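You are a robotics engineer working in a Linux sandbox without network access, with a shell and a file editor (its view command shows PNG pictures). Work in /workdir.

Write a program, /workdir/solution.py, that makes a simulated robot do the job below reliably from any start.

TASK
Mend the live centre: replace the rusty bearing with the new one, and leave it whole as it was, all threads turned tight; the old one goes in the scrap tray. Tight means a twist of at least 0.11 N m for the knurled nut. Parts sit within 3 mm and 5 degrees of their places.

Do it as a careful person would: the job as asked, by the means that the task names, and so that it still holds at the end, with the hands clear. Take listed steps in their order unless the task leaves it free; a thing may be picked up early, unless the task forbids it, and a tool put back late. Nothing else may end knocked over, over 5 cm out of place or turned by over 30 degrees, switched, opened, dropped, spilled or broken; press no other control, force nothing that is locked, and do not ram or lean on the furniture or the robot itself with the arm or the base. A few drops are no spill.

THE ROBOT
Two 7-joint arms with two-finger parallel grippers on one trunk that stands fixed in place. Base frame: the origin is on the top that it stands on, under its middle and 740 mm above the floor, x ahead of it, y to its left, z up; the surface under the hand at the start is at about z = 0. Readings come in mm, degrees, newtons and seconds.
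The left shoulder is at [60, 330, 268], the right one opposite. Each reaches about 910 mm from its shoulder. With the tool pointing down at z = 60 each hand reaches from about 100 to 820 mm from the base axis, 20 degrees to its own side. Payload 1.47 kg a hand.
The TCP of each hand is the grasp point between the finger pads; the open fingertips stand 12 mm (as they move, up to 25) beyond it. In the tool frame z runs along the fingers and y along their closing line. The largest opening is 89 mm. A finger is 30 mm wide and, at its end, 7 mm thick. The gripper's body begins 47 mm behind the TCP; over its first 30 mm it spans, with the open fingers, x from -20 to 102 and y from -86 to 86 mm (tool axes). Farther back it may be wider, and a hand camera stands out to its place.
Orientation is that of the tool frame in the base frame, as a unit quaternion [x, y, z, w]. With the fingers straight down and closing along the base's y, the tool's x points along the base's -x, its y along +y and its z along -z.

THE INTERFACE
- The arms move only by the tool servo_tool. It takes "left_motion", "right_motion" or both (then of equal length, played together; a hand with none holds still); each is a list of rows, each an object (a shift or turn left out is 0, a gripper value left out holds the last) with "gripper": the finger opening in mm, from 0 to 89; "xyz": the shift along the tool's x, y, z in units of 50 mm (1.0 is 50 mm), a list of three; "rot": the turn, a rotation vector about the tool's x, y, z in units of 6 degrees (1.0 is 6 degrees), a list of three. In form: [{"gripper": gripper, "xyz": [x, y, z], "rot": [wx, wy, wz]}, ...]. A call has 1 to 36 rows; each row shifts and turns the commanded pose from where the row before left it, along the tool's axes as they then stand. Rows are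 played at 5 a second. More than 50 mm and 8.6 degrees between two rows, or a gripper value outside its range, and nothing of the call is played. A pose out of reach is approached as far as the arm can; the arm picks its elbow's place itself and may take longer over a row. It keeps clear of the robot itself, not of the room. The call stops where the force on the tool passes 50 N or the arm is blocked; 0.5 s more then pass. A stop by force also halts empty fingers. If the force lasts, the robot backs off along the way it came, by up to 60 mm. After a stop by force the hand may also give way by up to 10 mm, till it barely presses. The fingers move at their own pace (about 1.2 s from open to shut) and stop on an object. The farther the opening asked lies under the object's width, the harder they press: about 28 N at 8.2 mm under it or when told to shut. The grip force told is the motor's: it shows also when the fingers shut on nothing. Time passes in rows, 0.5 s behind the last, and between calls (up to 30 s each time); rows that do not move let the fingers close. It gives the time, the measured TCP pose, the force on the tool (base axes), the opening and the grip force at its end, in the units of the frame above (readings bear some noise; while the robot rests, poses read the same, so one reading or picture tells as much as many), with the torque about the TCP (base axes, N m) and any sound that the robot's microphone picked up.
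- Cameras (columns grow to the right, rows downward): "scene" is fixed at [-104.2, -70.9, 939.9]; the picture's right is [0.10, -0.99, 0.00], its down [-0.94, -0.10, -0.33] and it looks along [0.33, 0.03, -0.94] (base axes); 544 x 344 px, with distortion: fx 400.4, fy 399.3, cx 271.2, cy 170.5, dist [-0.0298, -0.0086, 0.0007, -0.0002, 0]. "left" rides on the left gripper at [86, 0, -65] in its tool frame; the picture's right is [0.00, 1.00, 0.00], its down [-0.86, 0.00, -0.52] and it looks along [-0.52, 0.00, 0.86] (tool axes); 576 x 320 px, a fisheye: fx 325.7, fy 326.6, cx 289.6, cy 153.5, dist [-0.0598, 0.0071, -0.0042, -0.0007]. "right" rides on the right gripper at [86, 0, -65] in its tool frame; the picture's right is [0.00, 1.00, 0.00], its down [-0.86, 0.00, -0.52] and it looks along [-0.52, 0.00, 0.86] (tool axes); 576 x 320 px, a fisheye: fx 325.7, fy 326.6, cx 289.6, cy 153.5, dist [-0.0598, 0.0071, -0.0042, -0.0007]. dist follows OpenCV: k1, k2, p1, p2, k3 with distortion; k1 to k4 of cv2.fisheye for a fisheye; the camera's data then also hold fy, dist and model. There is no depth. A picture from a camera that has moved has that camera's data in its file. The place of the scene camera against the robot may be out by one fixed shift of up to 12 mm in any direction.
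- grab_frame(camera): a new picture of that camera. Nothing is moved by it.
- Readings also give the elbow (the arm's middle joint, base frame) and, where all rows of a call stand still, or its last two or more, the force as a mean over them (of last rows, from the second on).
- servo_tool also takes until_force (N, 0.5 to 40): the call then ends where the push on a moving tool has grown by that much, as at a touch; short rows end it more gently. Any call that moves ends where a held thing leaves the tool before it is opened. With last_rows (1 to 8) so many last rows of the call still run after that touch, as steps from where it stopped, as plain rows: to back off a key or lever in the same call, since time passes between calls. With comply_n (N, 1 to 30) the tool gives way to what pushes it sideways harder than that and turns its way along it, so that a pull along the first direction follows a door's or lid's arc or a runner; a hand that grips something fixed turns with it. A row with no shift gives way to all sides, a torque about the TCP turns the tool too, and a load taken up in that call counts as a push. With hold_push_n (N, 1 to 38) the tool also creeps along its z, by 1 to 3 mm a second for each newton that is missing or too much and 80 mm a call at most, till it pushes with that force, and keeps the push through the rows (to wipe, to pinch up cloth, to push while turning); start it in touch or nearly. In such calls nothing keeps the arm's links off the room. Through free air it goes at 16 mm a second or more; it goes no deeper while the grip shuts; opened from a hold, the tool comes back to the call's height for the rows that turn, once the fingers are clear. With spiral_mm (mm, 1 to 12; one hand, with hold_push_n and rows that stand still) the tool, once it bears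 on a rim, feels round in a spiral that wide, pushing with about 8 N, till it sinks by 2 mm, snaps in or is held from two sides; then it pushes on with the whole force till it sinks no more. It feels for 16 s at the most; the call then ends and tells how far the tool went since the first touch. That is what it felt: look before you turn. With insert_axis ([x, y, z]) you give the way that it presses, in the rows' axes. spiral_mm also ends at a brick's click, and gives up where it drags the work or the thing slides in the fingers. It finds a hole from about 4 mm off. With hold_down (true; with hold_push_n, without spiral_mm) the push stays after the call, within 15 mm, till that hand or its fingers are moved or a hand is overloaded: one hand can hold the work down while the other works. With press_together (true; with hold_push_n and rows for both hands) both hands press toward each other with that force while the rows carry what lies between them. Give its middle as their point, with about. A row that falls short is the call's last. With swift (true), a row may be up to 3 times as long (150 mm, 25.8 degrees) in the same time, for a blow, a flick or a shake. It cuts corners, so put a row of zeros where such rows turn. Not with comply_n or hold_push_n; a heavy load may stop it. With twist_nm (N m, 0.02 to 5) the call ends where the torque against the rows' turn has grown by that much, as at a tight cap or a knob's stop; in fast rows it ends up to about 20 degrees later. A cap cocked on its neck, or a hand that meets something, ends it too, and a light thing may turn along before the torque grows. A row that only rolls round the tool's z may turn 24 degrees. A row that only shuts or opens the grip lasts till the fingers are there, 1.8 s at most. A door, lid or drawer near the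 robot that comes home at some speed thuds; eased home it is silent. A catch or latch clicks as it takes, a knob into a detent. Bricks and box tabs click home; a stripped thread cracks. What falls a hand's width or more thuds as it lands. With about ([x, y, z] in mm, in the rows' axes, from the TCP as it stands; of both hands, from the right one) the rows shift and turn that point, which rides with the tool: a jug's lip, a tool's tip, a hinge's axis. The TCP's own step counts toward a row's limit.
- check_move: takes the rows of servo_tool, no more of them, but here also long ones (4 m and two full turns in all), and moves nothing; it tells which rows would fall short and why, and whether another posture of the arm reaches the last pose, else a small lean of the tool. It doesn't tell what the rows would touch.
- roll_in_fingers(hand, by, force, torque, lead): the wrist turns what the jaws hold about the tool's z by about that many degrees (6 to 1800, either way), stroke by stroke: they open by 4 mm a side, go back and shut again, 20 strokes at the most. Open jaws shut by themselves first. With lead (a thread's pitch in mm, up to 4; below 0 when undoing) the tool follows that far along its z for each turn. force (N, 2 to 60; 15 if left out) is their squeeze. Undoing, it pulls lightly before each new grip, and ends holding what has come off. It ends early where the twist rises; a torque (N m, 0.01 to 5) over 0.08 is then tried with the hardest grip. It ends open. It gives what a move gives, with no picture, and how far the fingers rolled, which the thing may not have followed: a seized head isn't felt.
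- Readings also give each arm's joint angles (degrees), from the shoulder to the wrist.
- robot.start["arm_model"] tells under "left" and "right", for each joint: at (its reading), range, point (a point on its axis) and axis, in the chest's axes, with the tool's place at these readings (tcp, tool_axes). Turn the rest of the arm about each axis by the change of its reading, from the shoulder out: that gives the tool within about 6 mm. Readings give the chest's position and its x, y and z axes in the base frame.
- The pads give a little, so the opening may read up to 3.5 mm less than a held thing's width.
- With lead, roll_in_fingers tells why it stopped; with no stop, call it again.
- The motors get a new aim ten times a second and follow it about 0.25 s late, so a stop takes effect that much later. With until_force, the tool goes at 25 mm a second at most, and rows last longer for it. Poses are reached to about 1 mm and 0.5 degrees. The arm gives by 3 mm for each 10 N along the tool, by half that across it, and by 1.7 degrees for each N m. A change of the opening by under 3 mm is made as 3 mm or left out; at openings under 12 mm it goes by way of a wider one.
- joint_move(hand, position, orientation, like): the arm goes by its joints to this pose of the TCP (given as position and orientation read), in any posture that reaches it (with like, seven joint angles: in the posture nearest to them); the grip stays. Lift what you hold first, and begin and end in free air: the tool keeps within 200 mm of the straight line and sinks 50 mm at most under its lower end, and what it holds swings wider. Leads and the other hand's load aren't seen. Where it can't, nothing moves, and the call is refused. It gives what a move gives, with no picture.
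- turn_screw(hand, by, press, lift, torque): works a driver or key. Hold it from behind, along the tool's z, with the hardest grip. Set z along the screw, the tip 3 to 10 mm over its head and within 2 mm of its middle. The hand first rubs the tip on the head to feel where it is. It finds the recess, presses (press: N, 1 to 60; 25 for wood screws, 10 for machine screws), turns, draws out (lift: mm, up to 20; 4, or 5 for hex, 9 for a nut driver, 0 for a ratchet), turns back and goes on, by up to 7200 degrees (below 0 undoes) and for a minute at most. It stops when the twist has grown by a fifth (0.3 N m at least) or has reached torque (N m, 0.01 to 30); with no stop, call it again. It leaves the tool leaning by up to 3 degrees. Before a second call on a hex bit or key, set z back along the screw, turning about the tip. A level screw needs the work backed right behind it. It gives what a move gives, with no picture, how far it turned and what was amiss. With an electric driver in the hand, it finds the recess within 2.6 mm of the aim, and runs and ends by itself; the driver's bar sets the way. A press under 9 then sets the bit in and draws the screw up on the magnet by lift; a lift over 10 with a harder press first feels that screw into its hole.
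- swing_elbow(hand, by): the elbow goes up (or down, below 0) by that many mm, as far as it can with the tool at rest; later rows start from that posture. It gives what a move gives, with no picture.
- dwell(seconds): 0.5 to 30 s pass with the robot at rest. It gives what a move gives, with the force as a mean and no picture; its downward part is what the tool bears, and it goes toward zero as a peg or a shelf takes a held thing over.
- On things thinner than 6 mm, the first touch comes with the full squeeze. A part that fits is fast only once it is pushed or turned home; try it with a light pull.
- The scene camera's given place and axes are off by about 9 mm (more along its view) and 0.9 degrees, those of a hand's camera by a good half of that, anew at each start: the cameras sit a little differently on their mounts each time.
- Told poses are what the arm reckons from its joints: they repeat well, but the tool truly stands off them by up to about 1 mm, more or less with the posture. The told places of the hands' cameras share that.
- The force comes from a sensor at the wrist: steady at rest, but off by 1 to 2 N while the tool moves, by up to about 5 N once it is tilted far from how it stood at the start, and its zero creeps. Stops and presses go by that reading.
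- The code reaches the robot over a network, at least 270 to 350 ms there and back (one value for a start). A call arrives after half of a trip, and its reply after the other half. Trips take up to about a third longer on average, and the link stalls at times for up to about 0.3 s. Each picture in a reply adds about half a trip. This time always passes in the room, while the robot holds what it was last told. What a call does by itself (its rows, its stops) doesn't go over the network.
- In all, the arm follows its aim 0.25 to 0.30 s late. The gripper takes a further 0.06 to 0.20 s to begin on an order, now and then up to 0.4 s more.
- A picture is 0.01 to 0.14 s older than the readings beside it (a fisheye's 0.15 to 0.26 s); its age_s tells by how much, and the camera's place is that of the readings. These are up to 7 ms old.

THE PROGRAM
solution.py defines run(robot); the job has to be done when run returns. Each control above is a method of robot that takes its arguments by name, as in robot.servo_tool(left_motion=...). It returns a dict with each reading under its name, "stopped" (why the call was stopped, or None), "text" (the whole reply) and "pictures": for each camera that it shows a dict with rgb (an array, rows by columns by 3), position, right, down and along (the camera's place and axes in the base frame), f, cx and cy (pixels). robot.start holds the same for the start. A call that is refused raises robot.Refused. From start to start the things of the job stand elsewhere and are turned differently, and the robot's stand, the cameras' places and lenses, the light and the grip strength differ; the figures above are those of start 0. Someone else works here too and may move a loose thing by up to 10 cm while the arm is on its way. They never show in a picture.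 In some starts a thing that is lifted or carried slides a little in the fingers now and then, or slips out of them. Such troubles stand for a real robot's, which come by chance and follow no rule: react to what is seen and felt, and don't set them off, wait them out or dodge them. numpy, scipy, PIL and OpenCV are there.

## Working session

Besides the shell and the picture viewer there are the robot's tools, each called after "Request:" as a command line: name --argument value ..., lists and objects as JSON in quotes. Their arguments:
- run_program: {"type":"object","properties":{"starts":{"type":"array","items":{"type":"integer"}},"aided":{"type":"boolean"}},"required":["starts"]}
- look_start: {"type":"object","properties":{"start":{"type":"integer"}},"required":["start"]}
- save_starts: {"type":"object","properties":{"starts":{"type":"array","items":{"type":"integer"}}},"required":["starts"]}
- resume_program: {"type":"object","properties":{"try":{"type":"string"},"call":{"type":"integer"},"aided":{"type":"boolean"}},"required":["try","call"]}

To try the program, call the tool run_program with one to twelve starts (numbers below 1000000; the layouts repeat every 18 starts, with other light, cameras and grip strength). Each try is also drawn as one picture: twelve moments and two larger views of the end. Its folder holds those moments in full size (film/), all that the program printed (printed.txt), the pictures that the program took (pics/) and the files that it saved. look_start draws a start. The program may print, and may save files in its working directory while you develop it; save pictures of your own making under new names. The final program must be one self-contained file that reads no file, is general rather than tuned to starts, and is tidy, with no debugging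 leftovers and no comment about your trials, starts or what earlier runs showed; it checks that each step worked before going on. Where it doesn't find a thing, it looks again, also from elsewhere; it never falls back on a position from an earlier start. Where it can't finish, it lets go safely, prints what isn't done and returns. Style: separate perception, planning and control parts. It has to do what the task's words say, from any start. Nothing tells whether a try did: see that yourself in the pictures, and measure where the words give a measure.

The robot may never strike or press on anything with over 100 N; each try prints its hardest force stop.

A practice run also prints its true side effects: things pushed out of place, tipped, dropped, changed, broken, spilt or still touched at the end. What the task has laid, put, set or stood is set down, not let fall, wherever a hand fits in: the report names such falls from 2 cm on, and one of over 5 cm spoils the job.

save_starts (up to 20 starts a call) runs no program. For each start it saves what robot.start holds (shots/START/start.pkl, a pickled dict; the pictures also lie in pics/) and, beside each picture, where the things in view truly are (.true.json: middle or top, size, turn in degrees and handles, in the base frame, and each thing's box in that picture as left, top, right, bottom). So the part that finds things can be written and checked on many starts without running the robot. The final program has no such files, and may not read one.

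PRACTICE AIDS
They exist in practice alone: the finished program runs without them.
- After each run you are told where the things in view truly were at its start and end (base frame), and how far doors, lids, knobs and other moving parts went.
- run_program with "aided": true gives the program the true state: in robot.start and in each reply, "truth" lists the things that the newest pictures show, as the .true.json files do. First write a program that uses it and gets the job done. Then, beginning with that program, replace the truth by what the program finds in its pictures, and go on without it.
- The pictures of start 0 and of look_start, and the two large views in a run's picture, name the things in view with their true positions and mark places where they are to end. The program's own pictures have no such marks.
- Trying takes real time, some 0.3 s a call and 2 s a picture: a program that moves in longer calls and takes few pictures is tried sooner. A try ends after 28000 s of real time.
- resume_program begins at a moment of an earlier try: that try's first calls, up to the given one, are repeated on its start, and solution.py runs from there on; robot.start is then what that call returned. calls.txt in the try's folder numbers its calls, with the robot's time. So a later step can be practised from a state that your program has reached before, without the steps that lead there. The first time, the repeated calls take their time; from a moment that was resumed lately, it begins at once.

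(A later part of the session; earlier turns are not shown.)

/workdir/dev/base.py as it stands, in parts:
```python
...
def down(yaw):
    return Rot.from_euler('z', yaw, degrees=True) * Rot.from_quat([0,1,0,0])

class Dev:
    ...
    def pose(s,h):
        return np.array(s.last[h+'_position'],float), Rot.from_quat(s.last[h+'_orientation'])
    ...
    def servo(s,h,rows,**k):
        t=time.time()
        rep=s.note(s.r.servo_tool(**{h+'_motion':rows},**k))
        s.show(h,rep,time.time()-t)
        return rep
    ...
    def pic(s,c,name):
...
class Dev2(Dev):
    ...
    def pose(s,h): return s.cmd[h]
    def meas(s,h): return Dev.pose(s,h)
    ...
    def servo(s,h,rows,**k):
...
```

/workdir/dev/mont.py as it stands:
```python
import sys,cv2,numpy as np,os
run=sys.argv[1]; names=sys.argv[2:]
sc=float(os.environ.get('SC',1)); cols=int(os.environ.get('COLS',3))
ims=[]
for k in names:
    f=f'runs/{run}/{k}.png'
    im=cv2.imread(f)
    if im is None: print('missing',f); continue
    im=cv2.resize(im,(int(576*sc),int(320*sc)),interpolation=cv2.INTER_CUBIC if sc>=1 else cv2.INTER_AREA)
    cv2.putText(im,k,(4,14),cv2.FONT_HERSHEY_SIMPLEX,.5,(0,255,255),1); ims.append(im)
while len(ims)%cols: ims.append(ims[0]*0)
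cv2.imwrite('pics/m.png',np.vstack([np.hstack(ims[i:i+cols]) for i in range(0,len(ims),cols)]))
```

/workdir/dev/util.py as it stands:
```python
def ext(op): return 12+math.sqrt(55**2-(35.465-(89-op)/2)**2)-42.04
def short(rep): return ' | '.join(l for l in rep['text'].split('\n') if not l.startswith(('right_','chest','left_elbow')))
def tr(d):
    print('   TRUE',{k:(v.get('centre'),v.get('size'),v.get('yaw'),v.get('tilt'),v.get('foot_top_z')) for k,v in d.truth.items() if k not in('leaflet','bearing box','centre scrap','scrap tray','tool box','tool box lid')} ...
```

View /workdir/pics/m1.png

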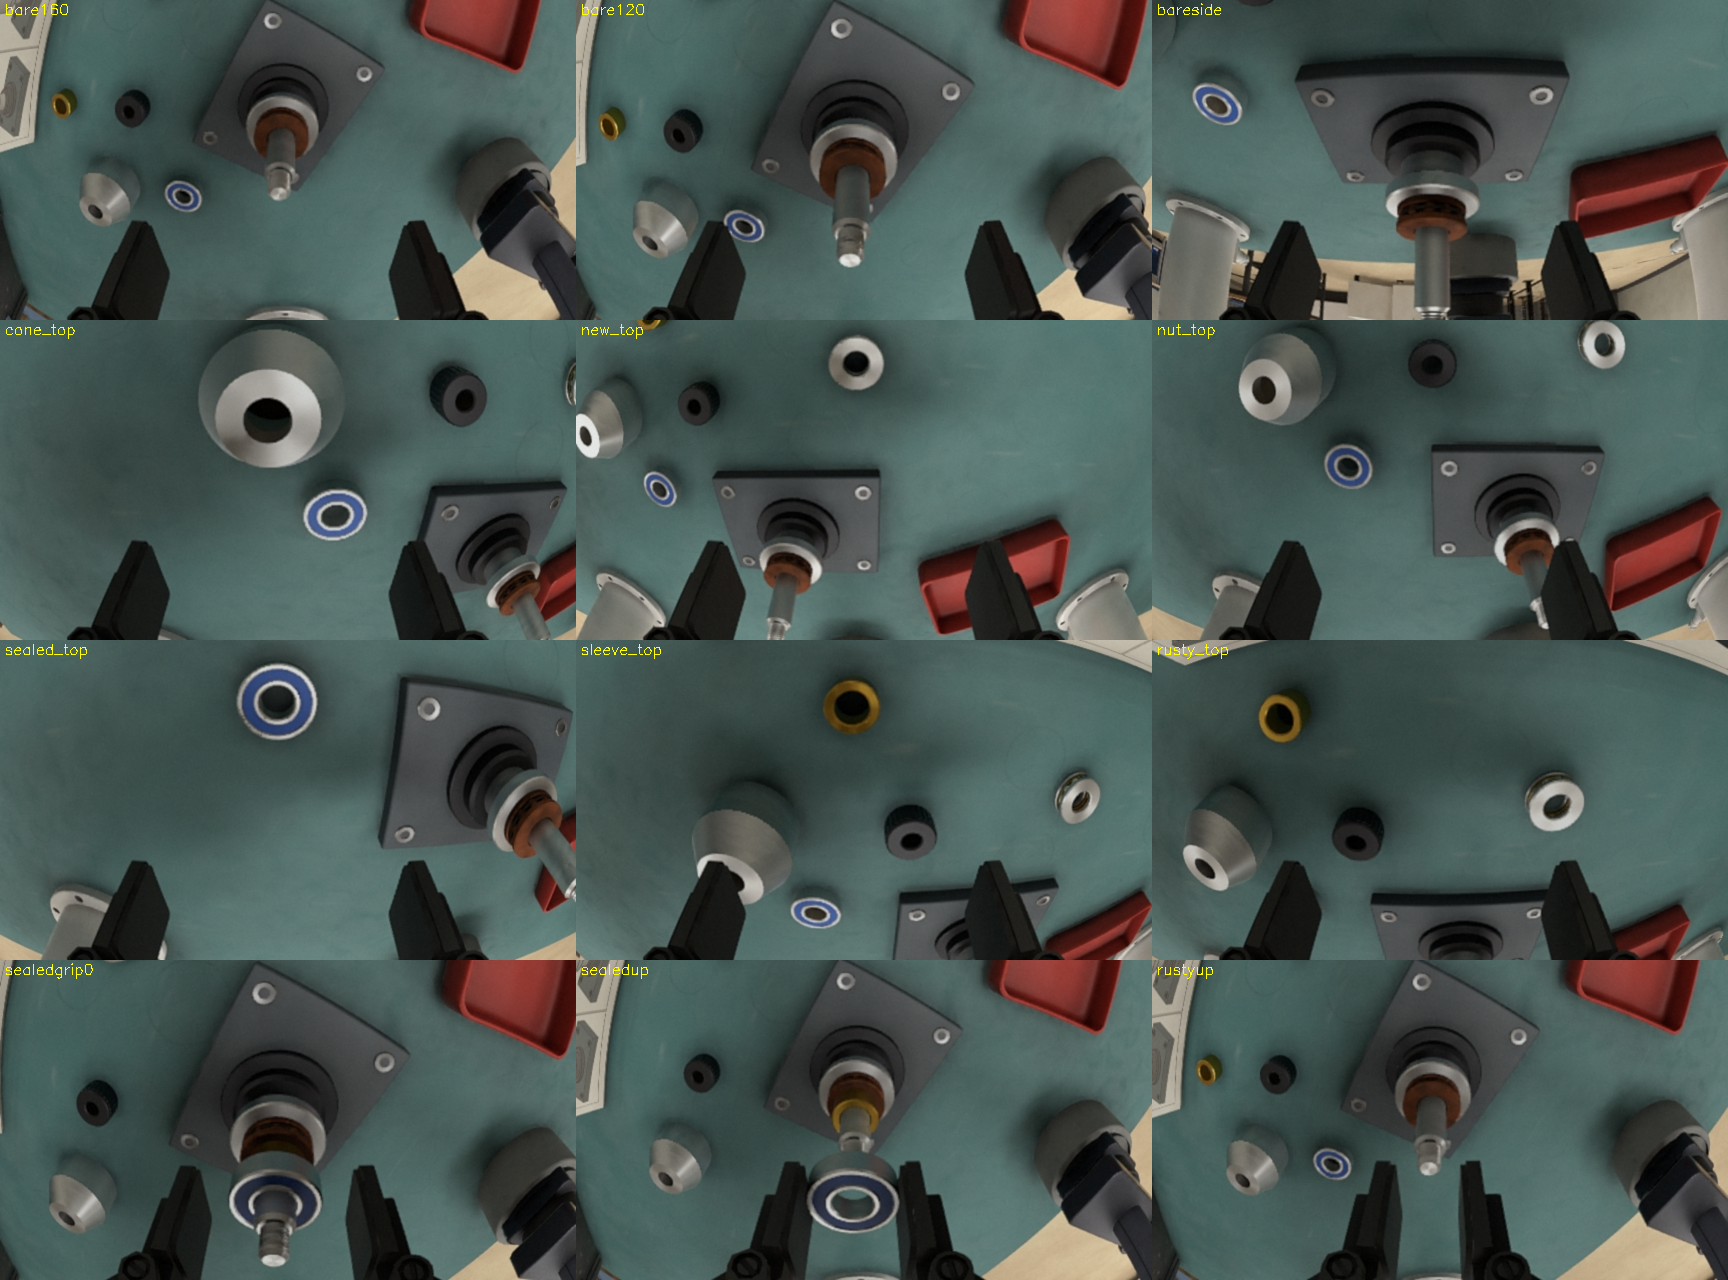

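View /workdir/pics/m2.png

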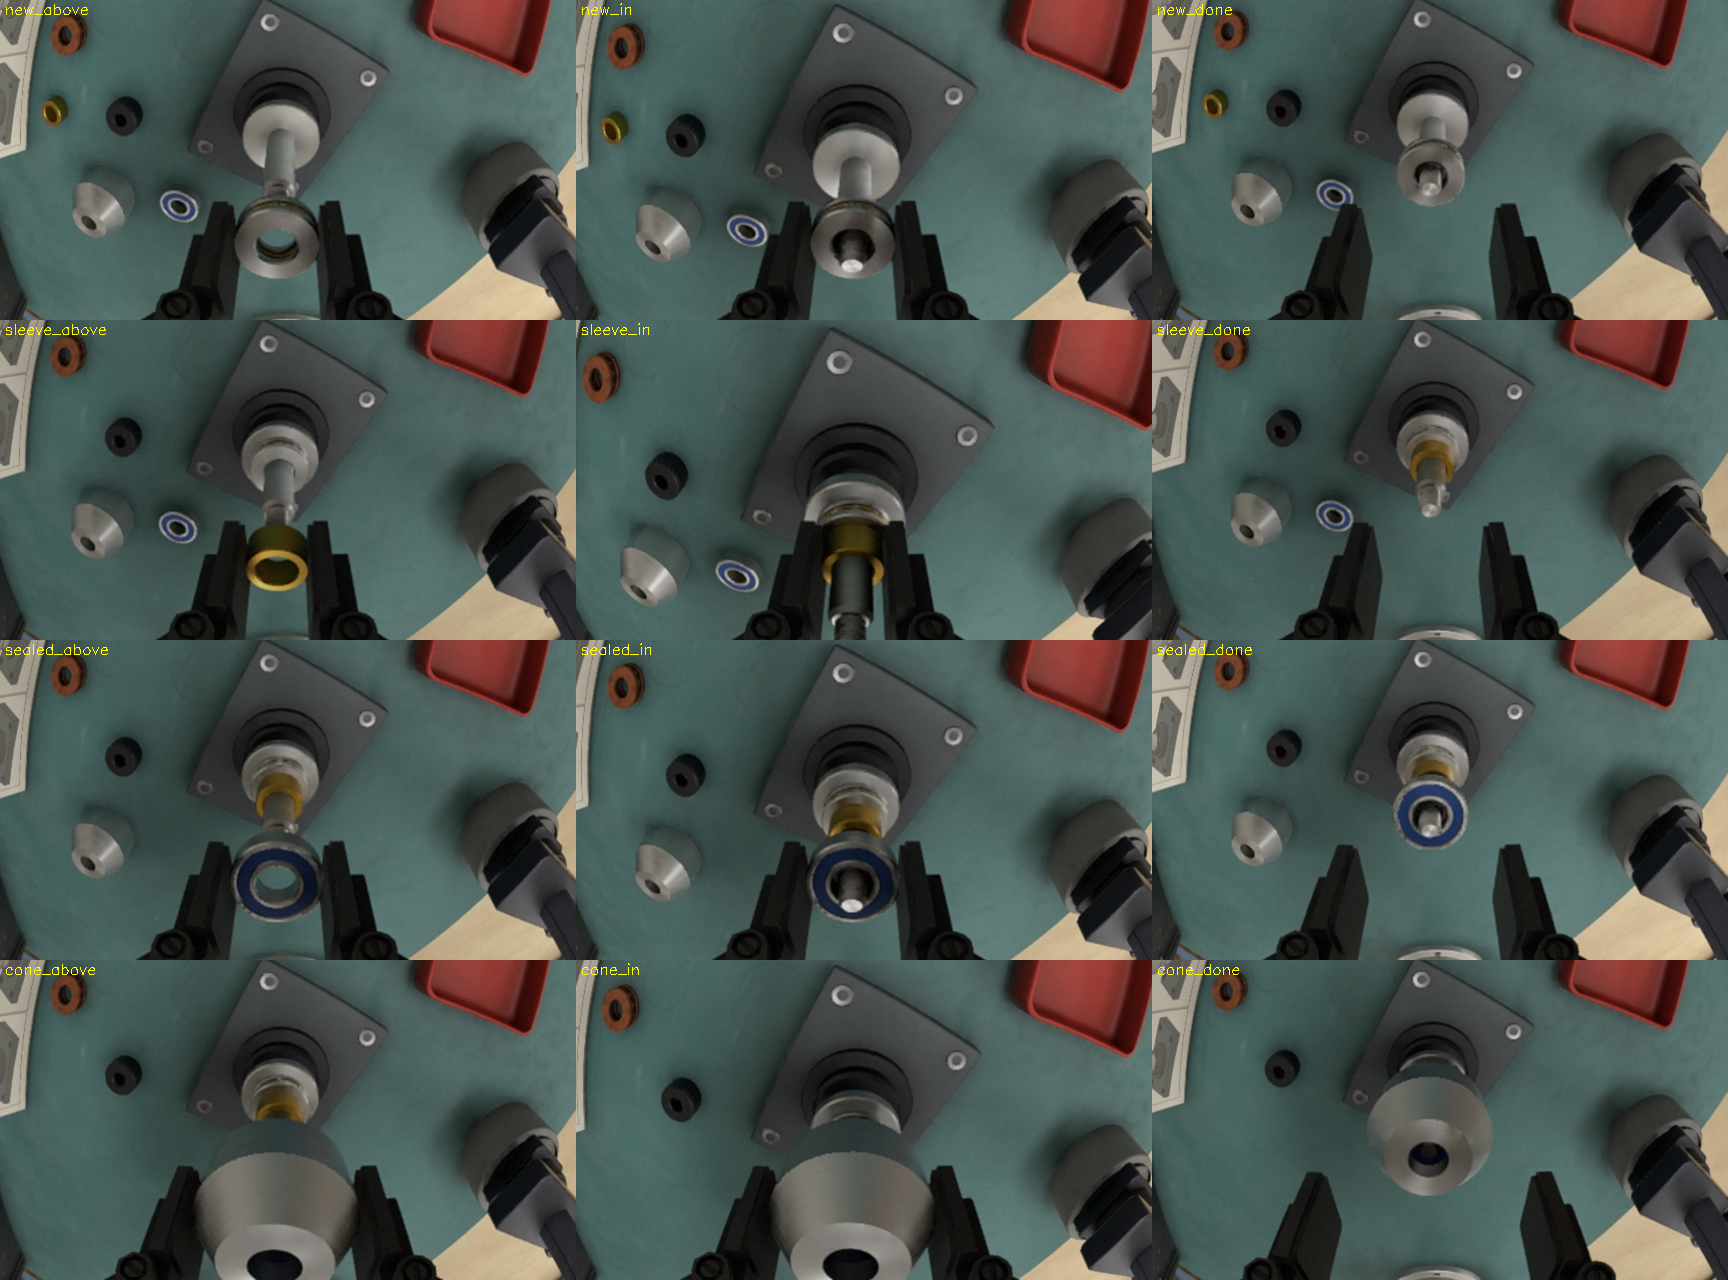

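```bash
cd /workdir; python3 - <<'E'
import pickle,json,glob,numpy as np
for i in range(18):
    s=pickle.load(open(f'shots/{i}/start.pkl','rb'))
    T={}
    for f in glob.glob(f'shots/{i}/pics/*.true.json'):
        d=json.load(open(f))
        for t in (d['things'] if isinstance(d,dict) else d): T[t['name']]=t
    g=lambda n:(None if n not in T else ([round(v) for v in T[n].get('centre',T[n].get('top'))[:2]],round(T[n].get('yaw') or 0)))
    print(i,'L',np.round(s['left_position']),'R',np.round(s['right_position']),'q7',round(s['left_joint angles'][6]),round(s['right_joint angles'][6]),'nut',g('knurled nut'),'leaf',g('leaflet'),'box',g('bearing box'),'tool',g('tool box'),'tray',g('scrap tray'), 'cam',np.round(s['pictures']['scene']['position']))
s=pickle.load(open('shots/0/start.pkl','rb'))
print(s.keys()); print(s['arm_model']['left']); print({k:v for k,v in s['pictures']['left'].items() if k!='rgb'})
print(open('shots/0/pics/000_scene.true.json').read()[:1800].replace('\n','').replace('  ',''))
E
```

```text
0 L [366. 138. 308.] R [ 352. -172.  326.] q7 -138 -138 nut ([225, 40], -90) leaf ([534, -14], -90) box ([580, -290], -104) tool None tray ([155, -136], -71) cam [-104.  -71.  940.]
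1 L [390. -33. 306.] R [ 392. -507.  297.] q7 -132 141 nut ([175, -110], -90) leaf ([508, -102], -105) box ([530, -440], -104) tool None tray ([260, -341], -116) cam [259. 611. 343.]
2 L [433. 458. 364.] R [390.  24. 388.] q7 152 -133 nut ([329, 293], -135) leaf ([518, 144], -138) box ([346, -191], -149) tool None tray None cam [ 797. 1146.  647.]
3 L [340. 314. 388.] R [493. -86. 388.] q7 -150 -149 nut ([225, 140], -90) leaf ([536, 105], -72) box ([580, -190], -104) tool None tray None cam [   18. -1045.   635.]
4 L [376. 402. 326.] R [462. -25. 372.] q7 154 -142 nut ([225, 140], -90) leaf ([577, 88], -100) box ([580, -190], -104) tool ([620, 610], -88) tray None cam [ 90. 904. 333.]
5 L [348. 181. 393.] R [ 356. -164.  375.] q7 -143 -138 nut ([225, 40], -90) leaf ([553, -1], -76) box ([580, -290], -104) tool None tray ([209, -151], -67) cam [  161. -1117.   438.]
6 L [391. -27. 365.] R [ 443. -495.  313.] q7 -133 147 nut ([225, -160], -90) leaf ([519, -186], -109) box ([580, -490], -104) tool None tray ([235, -494], -68) cam [ 24. -55. 977.]
7 L [373. 521. 318.] R [386.  64. 351.] q7 145 -129 nut ([175, 190], -90) leaf ([527, 205], -72) box ([530, -140], -104) tool ([570, 660], -88) tray None cam [ 176. -707.  394.]
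8 L [455.  85. 382.] R [ 389. -250.  316.] q7 -148 -139 nut ([175, -10], -90) leaf ([520, -30], -106) box ([530, -340], -104) tool None tray ([261, -264], 21) cam [120. 700. 373.]
9 L [383.  81. 350.] R [ 320. -226.  387.] q7 -142 -138 nut ([225, 40], -90) leaf ([509, 47], -79) box None tool None tray ([251, -226], -118) cam [-388.  377.  388.]
10 L [462.  -9. 356.] R [ 383. -513.  310.] q7 -138 140 nut ([225, -260], -90) leaf ([484, -253], -94) box ([580, -590], -104) tool ([620, 210], -88) tray ([186, -540], -72) cam [-348. -953.  357.]
11 L [186. 710. 374.] R [387.  59. 353.] q7 109 -130 nut ([175, 290], -90) leaf ([461, 300], -95) box ([530, -40], -104) tool None tray ([211, 85], 147) cam [-214. -340.  523.]
12 L [345. 185. 379.] R [ 372. -122.  325.] q7 -138 -140 nut ([225, 40], -90) leaf ([565, 32], -86) box ([580, -290], -104) tool None tray ([155, -110], -86) cam [ 152. -726.  518.]
13 L [186. 710. 350.] R [319.  35. 366.] q7 109 -126 nut ([175, 290], -90) leaf ([480, 233], -93) box ([530, -40], -104) tool None tray ([195, 71], 26) cam [ -970. -1236.   993.]
14 L [385. 339. 298.] R [391.  11. 388.] q7 -141 -134 nut ([225, 90], -90) leaf ([582, 104], -78) box None tool ([620, 560], -88) tray None cam [  87. -106. 1002.]
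15 L [463. -12. 351.] R [ 352. -536.  389.] q7 -138 138 nut ([225, -160], -90) leaf ([548, -207], -79) box ([580, -490], -104) tool None tray ([303, -335], -158) cam [-491.  188.  405.]
16 L [394. 302. 378.] R [ 373. -118.  369.] q7 -139 -141 nut ([225, 140], -90) leaf ([505, 137], -81) box ([580, -190], -104) tool None tray ([167, -179], -121) cam [  -1. -173.  986.]
17 L [456.  82. 385.] R [ 434. -330.  357.] q7 -148 134 nut ([175, -10], -90) leaf ([516, -63], -105) box ([530, -340], -104) tool None tray None cam [224. 668. 531.]
dict_keys(['stopped', 'text', 't', 'left_position', 'left_orientation', 'left_contact_force', 'left_ft_torque', 'left_opening', 'left_grip_force', 'left_joint angles', 'left_elbow', 'right_position', 'right_orientation', 'right_contact_force', 'right_ft_torque', 'right_opening', 'right_grip_force', 'right_joint angles', 'right_elbow', 'chest position', 'chest axes', 'pictures', 'arm_model'])
{'at': [61.37, -25.47, -23.85, 126.08, -10.24, 77.66, -138.17], 'range': [[-175.0, 175.0], [-116.0, 118.0], [-175.0, 175.0], [-3.0, 181.0], [-175.0, 175.0], [-95.0, 178.0], [-175.0, 175.0]], 'point': [[60.0, 330.0, 0.0], [60.0, 330.0, 0.0], [-0.4, 440.6, 264.6], [39.0, 412.7, 285.2], [309.7, 189.0, 286.5], [309.7, 189.0, 286.5], [366.3, 138.3, 189.5]], 'axis': [[0.0, 0.0, -1.0], [0.8777, 0.4791, 0.0], [0.2061, -0.3775, -0.9028], [0.6278, 0.7587, -0.1739], [-0.7279, 0.6514, 0.2138], [0.6668, 0.7452, -0.0003], [0.0002, 0.0001, 1.0]], 'slides': [False, False, False, False, False, False, False], 'tcp': [366.3, 138.3, 39.7], 'tool_axes': [[-1.0, -0.0002, 0.0002], [-0.0002, 1.0, -0.0001], [-0.0002, -0.0001, -1.0]]}
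{'position': array([280.2, 138.7, 371.7]), 'right': array([-7.e-04,  1.e+00,  2.e-04]), 'down': array([8.568e-01, 5.000e-04, 5.156e-01]), 'along': array([ 5.156e-01,  5.000e-04, -8.568e-01]), 'f': 325.7, 'cx': 289.6, 'cy': 153.5, 'fy': 326.6, 'dist': array([-0.0598,  0.0071, -0.0042, -0.0007]), 'model': 'fisheye', 'age_s': 0.232}
{"time_s": 0.0, "things": [{"name": "new bearing", "centre": [349.0, -7.0, 6.0], "size": [32.0, 32.0, 12.0], "yaw": -149.0, "tilt": 0, "foot_top_z": [0.0, 12.0], "box": [259, 122, 271, 136]}, {"name": "steel cone", "centre": [225.0, 40.0, 74.0], "size": [57.0, 57.0, 47.0], "yaw": -90.0, "tilt": 0, "foot_top_z": [51.0, 98.0], "box": [227, 151, 252, 178]}, {"name": "knurled nut", "centre": [225.0, 40.0, 107.0], "size": [27.0, 27.0, 16.0], "yaw": -90.0, "tilt": 0, "foot_top_z": [99.0, 115.0], "box": [231, 151, 245, 165]}, {"name": "centre scrap", "top": [155.0, -136.0, 4.0], "size": [134.0, 94.0], "yaw": -71.0}, {"name": "leaflet", "centre": [534.0, -14.0, 133.0], "size": [420.0, 193.0, 265.0], "yaw": -90.0, "tilt": 0, "foot_top_z": [0.0, 265.0], "box": [187, -8, 360, 105]}, {"name": "scrap tray", "centre": [155.0, -136.0, 14.0], "size": [140.0, 100.0, 28.0], "yaw": -71.0, "tilt": 0, "foot_top_z": [0.0, 28.0], "box": [279, 178, 346, 232]}, {"name": "bearing box", "centre": [580.0, -290.0, 11.0], "size": [56.0, 50.0, 22.0], "yaw": -104.0, "tilt": 0, "foot_top_z": [0.0, 22.0], "box": [367, 55, 387, 73]}]}
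```

```bash
mkdir -p /workdir/src; cd /workdir; cat > dev/s1.py <<'E'
def axes(heading, lean=0):
    return down(heading+180)*Rot.from_euler('y',lean,degrees=True)
def wrap(a): return (a+180)%360-180
SH={'left':np.array([60,330.]),'right':np.array([60,-330.])}
def polar(d,h):
    p,R=d.pose(h); v=p[:2]-SH[h]; az=math.degrees(math.atan2(v[1],v[0])); x=R.apply([1,0,0])
    return np.array([np.hypot(*v),az,p[2],wrap(math.degrees(math.atan2(x[1],x[0]))-az)])
def topolar(h,p,tw):
    v=np.array(p[:2])-SH[h]; return np.array([np.hypot(*v),math.degrees(math.atan2(v[1],v[0])),p[2],tw])
def frompolar(h,s):
    a=math.radians(s[1]); return np.array([*(SH[h]+s[0]*np.array([math.cos(a),math.sin(a)])),s[2]]),axes(s[1]+s[3])
def rowsto(d,h,g):
    s=polar(d,h); p,R=d.pose(h)
    dist=math.hypot(g[0]-s[0],math.radians(g[1]-s[1])*max(g[0],s[0]),g[2]-s[2]); ang=abs(g[1]+g[3]-s[1]-s[3])
    n=max(1,math.ceil(dist/35),math.ceil(ang/8))
    rows=[]
    for i in range(1,n+1):
        q,Q=frompolar(h,s+(g-s)*i/n)
        rows.append({'xyz':(R.inv().apply(q-p)/50).tolist(),'rot':((R.inv()*Q).as_rotvec(degrees=True)/6).tolist()}); p,R=q,Q
    return rows+[{}]
def go(d,h,g):
    rows=rowsto(d,h,np.array(g,float))
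    for i in range(0,len(rows),36): rep=d.servo(h,rows[i:i+36])
    print('   q',rep[h+'_joint angles'],'err',np.round(d.meas(h)[0]-d.cmd[h][0],1),round(np.degrees((d.meas(h)[1].inv()*d.cmd[h][1]).magnitude()),1))
def run(robot):
    d=Dev2(robot); d.sl=200
    for h in('left','right'):
        s=polar(d,h); s[2]=400; go(d,h,s); sg=np.sign(s[3])
        for k,tw in enumerate((120,60,0,-60,-120)):
            s[3]=sg*tw; go(d,h,s); d.pic(h,f'sv_{h}_{k}')
        s[3]=0; go(d,h,s)
    c=np.array(d.truth['knurled nut']['centre'][:2])
    w=min(SH,key=lambda h:abs(np.linalg.norm(c-SH[h])-430)); o='left' if w=='right' else 'right'
    print('WORK',w,np.linalg.norm(c-SH[w]))
    s=polar(d,o); out=1 if o=='left' else -1
    s[0]=330
    if out*s[1]<0: s[1]=max(0,0) if abs(d.truth['leaflet']['yaw']+90)<30 else s[1]
    go(d,o,s)
    go(d,w,topolar(w,[*c,400],0))
    go(d,w,topolar(w,[*c,330],0)); d.pic(w,'c_330')
    for z in (260,150,80):
        ok=[]
        for tw in range(-150,151,30):
            rep=robot.check_move(**{w+'_motion':[{'rot':[0,0,-tw/6]},{'xyz':[0,0,(330-z)/50]}]})
            ok.append((tw,'short' if any('short' in k for k in rep) else 'ok'))
            if tw==0: print({k:v for k,v in rep.items() if k not in('pictures',)})
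        print(z,ok)
    for z,tws in((250,(0,)),(150,(0,-50,-100,50,100)),(250,(100,-100))):
        for tw in tws:
            rows=rowsto(d,w,topolar(w,[*c,z],tw))
            rep=robot.check_move(**{w+'_motion':rows[:36]})
            if any('short' in k for k in rep): print('skip',z,tw,rep['text']); continue
            go(d,w,topolar(w,[*c,z],tw)); d.pic(w,f'c_{z}_{tw}')
E
cat dev/base.py dev/kin.py dev/util.py dev/s1.py > solution.py
```

```text
(no output)
```

Request:
run_program --starts '[1,2,11]' --aided true

```text
start 1: the program ran to its end; ended at 82 s after 83 calls; force stops 0; side effects: none; picture: runs/012_start1/film.png
truly, at the start (base frame, mm): new bearing middle [309.0, -140.0, 6.0], turned -7.0 degrees; steel cone middle [175.0, -110.0, 74.0], turned -90.0 degrees; knurled nut middle [175.0, -110.0, 107.0], turned -90.0 degrees; centre scrap top [260.0, -341.0, 4.0], turned -116.0 degrees; leaflet middle [508.0, -102.0, 133.0], turned -105.0 degrees; bearing box middle [530.0, -440.0, 11.0], turned -104.0 degrees; scrap tray middle [260.0, -341.0, 14.0], turned -116.0 degrees
truly, at the end (base frame, mm): new bearing middle [309.0, -140.0, 6.0], turned -7.0 degrees; steel cone middle [175.0, -110.0, 74.0], turned -90.0 degrees; knurled nut middle [175.0, -110.0, 107.0], turned -90.0 degrees; centre scrap top [260.0, -341.0, 4.0], turned -116.0 degrees; scrap tray middle [260.0, -341.0, 14.0], turned -116.0 degrees; leaflet middle [508.0, -102.0, 133.0], turned -105.0 degrees; bearing box middle [530.0, -440.0, 11.0], turned -104.0 degrees
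{'name': 'steel cone', 'centre': [175.0, -110.0, 74.0], 'size': [57.0, 57.0, 47.0], 'yaw': -90.0, 'tilt': 0, 'foot_top_z': [51.0, 98.0]}, {'name': 'knurled nut', 'centre': [175.0, -110.0, 107.0], 'size': [27.0, 27.0, 16.0], 'yaw': -90.0, 'tilt': 0, 'foot_top_z': [99.0, 115.0]}, {'name': 'centre scrap', 'top': [260.0, -341.0, 4.0], 'size': [134.0, 94.0], 'yaw': -116.0}, {'name': 'scrap tray', 'centre': [260.0, -341.0, 14.0], 'size': [140.0, 100.0, 28.0], 'yaw': -116.0, 'tilt': 0, 'foot_top_z': [0.0, 28.0]}, {'name': 'leaflet', 'centre': [508.0, -102.0, 133.0], 'size': [420.0, 193.0, 265.0], 'yaw': -105.0, 'tilt': 0, 'foot_top_z': [0.0, 265.0]}, {'name': 'bearing box', 'centre': [530.0, -440.0, 11.0], 'size': [56.0, 50.0, 22.0], 'yaw': -104.0, 'tilt': 0, 'foot_top_z': [0.0, 22.0]}]}
80 [(-150, 'ok'), (-120, 'ok'), (-90, 'ok'), (-60, 'short'), (-30, 'short'), (0, 'ok'), (30, 'ok'), (60, 'ok'), (90, 'ok'), (120, 'ok'), (150, 'ok')]
t=60.1 [174.8, -110.1, 250.0] [ -0.2   0.  104.7] F [0.2, 0.0, 0.0] T [0.01, 0.04, 0.0] op 89.0 0.1  
   q [53.0, -3.9, 21.8, 117.4, 1.5, 66.2, -1.1] err [-0.2 -0.1  0. ] 0.2
pic c_250_0 0.6
t=62.6 [175.1, -109.9, 150.3] [ -0.2   0.  104.7] F [0.1, 0.1, -0.1] T [-0.01, 0.02, 0.0] op 89.0 0.0  
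   q [52.9, 3.0, 22.7, 127.3, -1.6, 49.9, 1.2] err [0.1 0.1 0.3] 0.2
pic c_150_0 0.6
t=65.9 [174.6, -110.0, 150.2] [-0.1  0.1 54.8] F [0.1, 0.0, 0.1] T [0.0, 0.03, 0.0] op 89.0 0.0  
   q [50.9, 2.9, 24.7, 127.4, -1.6, 49.8, -48.6] err [-0.4  0.   0.2] 0.2
pic c_150_-50 0.6
t=69.3 [174.9, -109.9, 150.0] [-0.2  0.1  4.8] F [0.3, -0.2, -0.1] T [0.03, 0.05, 0.0] op 89.0 0.0  
   q [48.9, 3.0, 26.7, 127.5, -1.6, 49.7, -98.7] err [-0.1  0.1  0. ] 0.3
pic c_150_-100 0.7
t=75.0 [174.7, -110.1, 150.3] [ -0.1   0.1 154.5] F [0.3, 0.0, -0.1] T [0.0, 0.05, 0.0] op 89.0 0.2  
   q [51.8, 3.1, 23.9, 127.2, -1.8, 50.1, 51.3] err [-0.3 -0.1  0.3] 0.2
pic c_150_50 0.7
t=78.3 [174.6, -110.1, 149.9] [  -0.1    0.1 -155.5] F [0.1, 0.0, 0.1] T [0.0, 0.02, 0.0] op 89.0 0.1  
   q [52.7, 3.1, 22.9, 127.1, -1.7, 50.1, 101.2] err [-0.4 -0.1 -0.1] 0.2
pic c_150_100 0.5
t=81.0 [174.9, -110.2, 250.4] [  -0.1    0.1 -155.5] F [0.1, 0.0, 0.0] T [-0.01, 0.02, -0.01] op 89.0 0.0  
   q [51.8, -3.8, 23.0, 117.2, 1.6, 66.5, 98.6] err [-0.1 -0.2  0.4] 0.2
pic c_250_100 0.6
skip 250 -100 left hand would fall short: row 17, 18, 19, 20, 21, 22, 23, 24, 25 (row 17: the arm would meet the other arm; short by 0.0 mm and 4.0 degrees; another posture of the arm reaches the last pose)

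start 2: the program ran to its end; ended at 89 s after 85 calls; force stops 0; side effects: none; picture: runs/012_start2/film.png
truly, at the start (base frame, mm): new bearing middle [379.0, 218.0, 6.0], turned -165.0 degrees; steel cone middle [329.0, 293.0, 74.0], turned -135.0 degrees; knurled nut middle [329.0, 293.0, 107.0], turned -135.0 degrees; centre scrap top [116.0, 138.0, 4.0], turned 111.0 degrees; leaflet middle [518.0, 144.0, 133.0], turned -138.0 degrees; bearing box middle [346.0, -191.0, 11.0], turned -149.0 degrees
truly, at the end (base frame, mm): new bearing middle [379.0, 218.0, 6.0], turned -165.0 degrees; steel cone middle [329.0, 293.0, 74.0], turned -135.0 degrees; knurled nut middle [329.0, 293.0, 107.0], turned -135.0 degrees; centre scrap top [116.0, 138.0, 4.0], turned 111.0 degrees; leaflet middle [518.0, 144.0, 133.0], turned -138.0 degrees; scrap tray middle [116.0, 138.0, 14.0], turned 111.0 degrees; bearing box middle [346.0, -191.0, 11.0], turned -149.0 degrees
}, {'name': 'steel cone', 'centre': [329.0, 293.0, 74.0], 'size': [57.0, 57.0, 47.0], 'yaw': -135.0, 'tilt': 0, 'foot_top_z': [51.0, 98.0]}, {'name': 'knurled nut', 'centre': [329.0, 293.0, 107.0], 'size': [27.0, 27.0, 16.0], 'yaw': -135.0, 'tilt': 0, 'foot_top_z': [99.0, 115.0]}, {'name': 'centre scrap', 'top': [116.0, 138.0, 4.0], 'size': [134.0, 94.0], 'yaw': 111.0}, {'name': 'leaflet', 'centre': [518.0, 144.0, 133.0], 'size': [420.0, 193.0, 265.0], 'yaw': -138.0, 'tilt': 0, 'foot_top_z': [0.0, 265.0]}, {'name': 'bearing box', 'centre': [346.0, -191.0, 11.0], 'size': [56.0, 50.0, 22.0], 'yaw': -149.0, 'tilt': 0, 'foot_top_z': [0.0, 22.0]}, {'name': 'scrap tray', 'centre': [116.0, 138.0, 14.0], 'size': [140.0, 100.0, 28.0], 'yaw': 111.0, 'tilt': 0, 'foot_top_z': [0.0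, 28.0]}]}
80 [(-150, 'ok'), (-120, 'ok'), (-90, 'ok'), (-60, 'ok'), (-30, 'ok'), (0, 'ok'), (30, 'ok'), (60, 'ok'), (90, 'ok'), (120, 'ok'), (150, 'ok')]
t=61.2 [328.1, 293.4, 250.2] [  0.    0.  172.1] F [0.5, -0.5, 0.1] T [0.08, 0.07, 0.0] op 88.8 0.0  
   q [-20.6, -45.4, 22.1, 147.9, 16.0, 75.9, -16.6] err [-0.9  0.4  0.2] 0.1
pic c_250_0 0.5
t=63.7 [328.1, 293.7, 150.1] [  0.   -0.1 172.1] F [0.1, 0.1, 0.1] T [0.01, 0.01, 0.0] op 88.8 0.0  
   q [-18.6, -39.0, 26.7, 161.0, 19.8, 56.6, -16.4] err [-0.9  0.7  0.1] 0.1
pic c_150_0 0.6
t=67.0 [328.6, 293.3, 150.0] [  0.    0.  122.1] F [0.4, -0.1, 0.1] T [0.03, 0.06, 0.0] op 88.8 0.1  
   q [-8.4, -36.7, 16.5, 161.4, 12.1, 54.7, -59.9] err [-0.4  0.3  0. ] 0.1
pic c_150_-50 0.6
t=70.3 [328.6, 293.0, 149.9] [-0.2 -0.  72. ] F [0.1, -0.3, 0.3] T [0.05, 0.02, -0.01] op 88.8 0.1  
   q [1.7, -35.6, 6.3, 161.7, 4.6, 53.7, -103.9] err [-0.4  0.  -0.1] 0.2
pic c_150_-100 0.7
t=76.0 [328.7, 293.5, 149.6] [   0.1   -0.  -137.8] F [0.3, -0.2, 0.3] T [0.04, 0.05, -0.01] op 88.8 0.0  
   q [-29.3, -43.0, 37.1, 160.3, 28.5, 59.7, 26.4] err [-0.3  0.5 -0.4] 0.1
pic c_150_50 0.7
t=79.2 [328.7, 293.2, 150.6] [  0.    0.  -87.9] F [0.0, -0.3, -0.1] T [0.06, 0.0, -0.01] op 88.8 0.2  
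   q [-39.0, -49.0, 45.8, 159.3, 36.8, 64.7, 69.4] err [-0.3  0.2  0.6] 0.1
pic c_150_100 0.5
t=81.7 [328.7, 292.9, 249.7] [  0.    0.  -87.9] F [0.1, -0.4, -0.2] T [0.06, 0.02, 0.0] op 88.8 0.0  
   q [-40.7, -53.5, 35.8, 146.7, 28.4, 82.0, 70.3] err [-0.3 -0.1 -0.3] 0.1
pic c_250_100 0.7
t=88.7 [329.1, 293.3, 250.7] [ 0.   0.  72.2] F [0.4, -0.3, -0.1] T [0.05, 0.07, 0.0] op 88.8 0.1  
   q [10.5, -41.5, -2.2, 148.3, -1.5, 73.2, -98.6] err [0.1 0.3 0.7] 0.0
pic c_250_-100 0.7

start 11: the program ran to its end; ended at 64 s after 71 calls; force stops 0; side effects: none; picture: runs/012_start11/film.png
truly, at the start (base frame, mm): new bearing middle [286.0, 268.0, 6.0], turned -162.0 degrees; steel cone middle [175.0, 290.0, 74.0], turned -90.0 degrees; knurled nut middle [175.0, 290.0, 107.0], turned -90.0 degrees; centre scrap top [211.0, 85.0, 4.0], turned 147.0 degrees; leaflet middle [461.0, 300.0, 133.0], turned -95.0 degrees; bearing box middle [530.0, -40.0, 11.0], turned -104.0 degrees; scrap tray middle [211.0, 85.0, 14.0], turned 147.0 degrees; tool box lid middle [569.0, 760.0, 167.0], turned to -0.0 degrees (shut 0.0, open 105.0)
truly, at the end (base frame, mm): new bearing middle [286.0, 268.0, 6.0], turned -162.0 degrees; steel cone middle [175.0, 290.0, 74.0], turned -90.0 degrees; knurled nut middle [175.0, 290.0, 107.0], turned -90.0 degrees; centre scrap top [211.0, 85.0, 4.0], turned 147.0 degrees; leaflet middle [461.0, 300.0, 133.0], turned -95.0 degrees; scrap tray middle [211.0, 85.0, 14.0], turned 147.0 degrees
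truly, parts that move: tool box lid turns from 0 (shut) to 105 (open) degrees: -0 at the start, -0 to -0 on the way, -0 at the end
crap', 'top': [211.0, 85.0, 4.0], 'size': [134.0, 94.0], 'yaw': 147.0}, {'name': 'leaflet', 'centre': [461.0, 300.0, 133.0], 'size': [420.0, 193.0, 265.0], 'yaw': -95.0, 'tilt': 0, 'foot_top_z': [0.0, 265.0]}, {'name': 'scrap tray', 'centre': [211.0, 85.0, 14.0], 'size': [140.0, 100.0, 28.0], 'yaw': 147.0, 'tilt': 0, 'foot_top_z': [0.0, 28.0]}]}
80 [(-150, 'short'), (-120, 'short'), (-90, 'short'), (-60, 'ok'), (-30, 'short'), (0, 'short'), (30, 'short'), (60, 'short'), (90, 'short'), (120, 'short'), (150, 'short')]
skip 250 0 right hand would fall short: row 1, 2, 3 (row 1: the arm would meet the other arm; short by 27.0 mm and 0.0 degrees; no clear posture reaches the last pose from here; it does with the tool turned by [9.0, 29.0, 0.0] degrees about the base axes)
skip 150 0 right hand would fall short: row 1, 2, 3, 4, 5, 6 (row 1: the arm would meet the other arm; short by 30.0 mm and 0.0 degrees; no clear posture reaches the last pose from here; it does with the tool turned by [14.0, -4.0, 0.0] degrees about the base axes)
skip 150 -50 right hand would fall short: row 1, 2, 3, 4, 5, 6, 7 (row 1: the arm would meet the other arm; short by 26.0 mm and 7.0 degrees; another posture of the arm reaches the last pose)
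skip 150 -100 right hand would fall short: row 1, 2, 3, 4, 5, 6, 7, 8, 9, 10, 11, 12, 13 (row 1: the arm would meet the other arm; short by 14.0 mm and 8.0 degrees; no clear posture reaches the last pose from here; it does with the tool turned by [-5.0, 14.0, 0.0] degrees about the base axes)
skip 150 50 right hand would fall short: row 1, 2, 3, 4, 5, 6, 7 (row 1: the arm would meet the other arm; short by 26.0 mm and 7.0 degrees; another posture of the arm reaches the last pose)
skip 150 100 right hand would fall short: row 1, 2, 3, 4, 5, 6, 7, 8, 9, 10, 11, 12, 13 (row 1: the arm would meet the other arm; short by 14.0 mm and 8.0 degrees; no clear posture reaches the last pose from here; it does with the tool turned by [4.0, 30.0, 0.0] degrees about the base axes)
skip 250 100 right hand would fall short: row 1, 2, 3, 4, 5, 6, 7, 8, 9, 10, 11, 12, 13 (row 1: the arm would meet the other arm; short by 6.0 mm and 8.0 degrees; no clear posture reaches the last pose from here; it does with the tool turned by [4.0, 30.0, 0.0] degrees about the base axes)
t=63.3 [234.5, 248.4, 248.9] [  0.1   0.  153.2] F [0.2, 0.0, 0.3] T [0.0, 0.03, 0.01] op 88.7 0.1  
   q [70.1, 26.5, 4.3, 78.1, -2.0, 75.6, 101.1] err [ 59.5 -41.6  -1.1] 6.3
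pic c_250_-100 0.8
```

```bash
cd /workdir; grep -v "^{" runs/012_start11/printed.txt | cut -c1-230 | sed -n 1,70p; COLS=3 python3 dev/mont.py 012_start11 sv_left_0 sv_left_1 sv_left_2 sv_left_3 sv_left_4 sv_right_0 sv_right_1 sv_right_2 sv_right_3 sv_right_4 c_330 c_250_-100
```

```text
t=1.1 [186.4, 709.8, 400.6] [0. 0. 0.] F [0.0, -0.1, -0.2] T [0.02, 0.01, 0.0] op 88.7 0.1  
   q [-70.1, -13.5, -1.3, 102.7, -0.3, 90.8, 108.7] err [ 0.4 -0.3  0.6] 0.0
t=2.5 [186.1, 709.9, 400.2] [ 0.   0.  11.4] F [-0.1, -0.2, 0.0] T [0.03, 0.0, 0.0] op 88.7 0.1  
   q [-71.1, -13.4, -0.5, 102.7, -0.1, 90.8, 119.9] err [ 0.1 -0.2  0.2] 0.3
pic sv_left_0 0.8
t=5.7 [185.9, 709.7, 399.8] [ -0.3   0.  -48.3] F [0.0, 0.0, 0.1] T [0.0, 0.01, 0.0] op 88.7 0.1  
   q [-63.6, -13.5, -6.7, 102.7, -1.6, 90.8, 61.6] err [-0.1 -0.4 -0.2] 0.3
pic sv_left_1 0.8
t=8.7 [186.1, 709.8, 399.9] [  -0.2   -0.3 -108.4] F [-0.1, -0.2, 0.0] T [0.03, -0.01, 0.0] op 88.7 0.0  
   q [-56.1, -13.7, -12.9, 102.6, -3.2, 90.9, 2.9] err [ 0.1 -0.3 -0.1] 0.3
pic sv_left_2 0.7
t=11.8 [185.9, 710.0, 399.8] [  -0.1   -0.1 -168.5] F [0.1, -0.1, -0.1] T [0.02, 0.01, 0.01] op 88.7 0.0  
   q [-52.2, -14.1, -16.2, 102.8, -4.0, 90.8, -56.4] err [-0.1 -0.1 -0.2] 0.2
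pic sv_left_3 0.7
t=15.0 [186.5, 710.2, 400.3] [ -0.1  -0.2 131.5] F [-0.2, -0.2, 0.0] T [0.03, -0.04, 0.01] op 88.7 0.0  
   q [-43.9, -15.0, -22.9, 102.8, -5.8, 90.9, -114.7] err [0.5 0.1 0.3] 0.2
pic sv_left_4 0.7
t=19.8 [186.7, 710.2, 399.9] [   0.    -0.2 -108.4] F [0.0, -0.2, 0.1] T [0.03, 0.0, -0.01] op 88.7 0.0  
   q [-59.5, -13.6, -10.1, 102.7, -2.4, 90.8, 2.3] err [ 0.7  0.1 -0.1] 0.2
t=21.2 [386.9, 58.7, 399.6] [0.  0.  0.1] F [-0.3, 0.0, -0.1] T [0.01, -0.04, -0.01] op 88.7 0.0  
   q [46.9, 8.2, 3.5, 78.7, -0.5, 93.1, -129.8] err [-0.1  0.1 -0.4] 0.0
t=22.6 [386.8, 58.7, 399.7] [  0.    0.  -10.3] F [-0.2, -0.1, 0.2] T [0.02, -0.03, 0.0] op 88.7 0.1  
   q [47.2, 8.2, 3.1, 78.7, -0.5, 93.1, -119.4] err [-0.2  0.1 -0.3] 0.2
pic sv_right_0 0.6
t=25.8 [387.0, 58.4, 400.5] [  0.1  -0.1 -70.2] F [-0.1, 0.0, -0.1] T [0.0, -0.01, 0.0] op 88.7 0.0  
   q [49.0, 8.4, 1.1, 78.3, -0.2, 93.3, -59.7] err [ 0.  -0.2  0.5] 0.2
pic sv_right_1 0.7
t=29.1 [387.3, 58.2, 400.2] [  -0.    -0.1 -130.3] F [-0.2, 0.0, 0.1] T [0.0, -0.02, 0.0] op 88.7 0.1  
   q [50.9, 8.4, -1.1, 78.3, 0.1, 93.4, 0.0] err [ 0.3 -0.4  0.2] 0.3
pic sv_right_2 0.7
t=32.2 [386.8, 58.8, 400.1] [  0.   -0.2 169.8] F [-0.1, 0.0, -0.1] T [0.0, -0.02, 0.0] op 88.7 0.0  
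   q [52.8, 8.4, -3.3, 78.4, 0.6, 93.3, 59.8] err [-0.2  0.2  0.1] 0.3
pic sv_right_3 0.7
t=35.5 [387.3, 58.4, 399.9] [  0.   -0.3 110. ] F [-0.2, 0.1, 0.1] T [-0.02, -0.04, 0.0] op 88.7 0.0  
   q [54.7, 8.2, -5.6, 78.7, 0.9, 93.0, 119.4] err [ 0.3 -0.2 -0.1] 0.3
pic sv_right_4 0.7
t=40.2 [387.3, 58.7, 400.4] [  -0.    -0.1 -130.3] F [0.0, -0.1, 0.1] T [0.01, -0.02, 0.0] op 88.7 0.1  
   q [47.0, 8.5, 3.3, 78.2, -0.5, 93.4, 0.5] err [0.3 0.1 0.4] 0.3
WORK right 630.5751343020116
t=41.9 [163.8, 642.6, 399.9] [   0.     0.  -108.6] F [-0.1, -0.1, 0.1] T [0.01, 0.0, 0.0] op 88.7 0.0  
   q [-59.1, -27.1, -8.8, 114.0, -4.0, 92.9, 4.4] err [-0.  -0.6 -0.1] 0.2
t=44.3 [235.2, 248.0, 400.1] [  -0.2    0.3 -106.8] F [-0.2, 0.0, 0.3] T [0.0, -0.04, -0.01] op 88.7 0.0  
   q [69.6, 42.8, 12.3, 25.7, -8.8, 111.6, 2.4] err [ 60.2 -42.    0.1] 6.3
t=46.0 [234.7, 247.8, 329.4] [  -0.     0.2 -106.8] F [-0.2, 0.1, 0.1] T [-0.01, -0.03, 0.0] op 88.7 0.1  
   q [61.6, 28.9, 18.2, 62.6, -8.7, 89.7, 4.5] err [ 59.7 -42.2  -0.6] 6.3
pic c_330 0.8
260 [(-150, 'short'), (-120, 'ok'), (-90, 'ok'), (-60, 'ok'), (-30, 'ok'), (0, 'short'), (30, 'short'), (60, 'short'), (90, 'short'), (120, 'short'), (150, 'short')]
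150 [(-150, 'short'), (-120, 'short'), (-90, 'short'), (-60, 'ok'), (-30, 'short'), (0, 'short'), (30, 'short'), (60, 'short'), (90, 'short'), (120, 'short'), (150, 'short')]
80 [(-150, 'short'), (-120, 'short'), (-90, 'short'), (-60, 'ok'), (-30, 'short'), (0, 'short'), (30, 'short'), (60, 'short'), (90, 'short'), (120, 'short'), (150, 'short')]
skip 250 0 right hand would fall short: row 1, 2, 3 (row 1: the arm would meet the other arm; short by 27.0 mm and 0.0 degrees; no clear posture reaches the last pose from here; it does with the tool turned by [9.0, 29.0, 0.0] deg
skip 150 0 right hand would fall short: row 1, 2, 3, 4, 5, 6 (row 1: the arm would meet the other arm; short by 30.0 mm and 0.0 degrees; no clear posture reaches the last pose from here; it does with the tool turned by [14.0, -4.0
skip 150 -50 right hand would fall short: row 1, 2, 3, 4, 5, 6, 7 (row 1: the arm would meet the other arm; short by 26.0 mm and 7.0 degrees; another posture of the arm reaches the last pose)
skip 150 -100 right hand would fall short: row 1, 2, 3, 4, 5, 6, 7, 8, 9, 10, 11, 12, 13 (row 1: the arm would meet the other arm; short by 14.0 mm and 8.0 degrees; no clear posture reaches the last pose from here; it does with th
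skip 150 50 right hand would fall short: row 1, 2, 3, 4, 5, 6, 7 (row 1: the arm would meet the other arm; short by 26.0 mm and 7.0 degrees; another posture of the arm reaches the last pose)
skip 150 100 right hand would fall short: row 1, 2, 3, 4, 5, 6, 7, 8, 9, 10, 11, 12, 13 (row 1: the arm would meet the other arm; short by 14.0 mm and 8.0 degrees; no clear posture reaches the last pose from here; it does with the
skip 250 100 right hand would fall short: row 1, 2, 3, 4, 5, 6, 7, 8, 9, 10, 11, 12, 13 (row 1: the arm would meet the other arm; short by 6.0 mm and 8.0 degrees; no clear posture reaches the last pose from here; it does with the 
t=63.3 [234.5, 248.4, 248.9] [  0.1   0.  153.2] F [0.2, 0.0, 0.3] T [0.0, 0.03, 0.01] op 88.7 0.1  
   q [70.1, 26.5, 4.3, 78.1, -2.0, 75.6, 101.1] err [ 59.5 -41.6  -1.1] 6.3
pic c_250_-100 0.8
```

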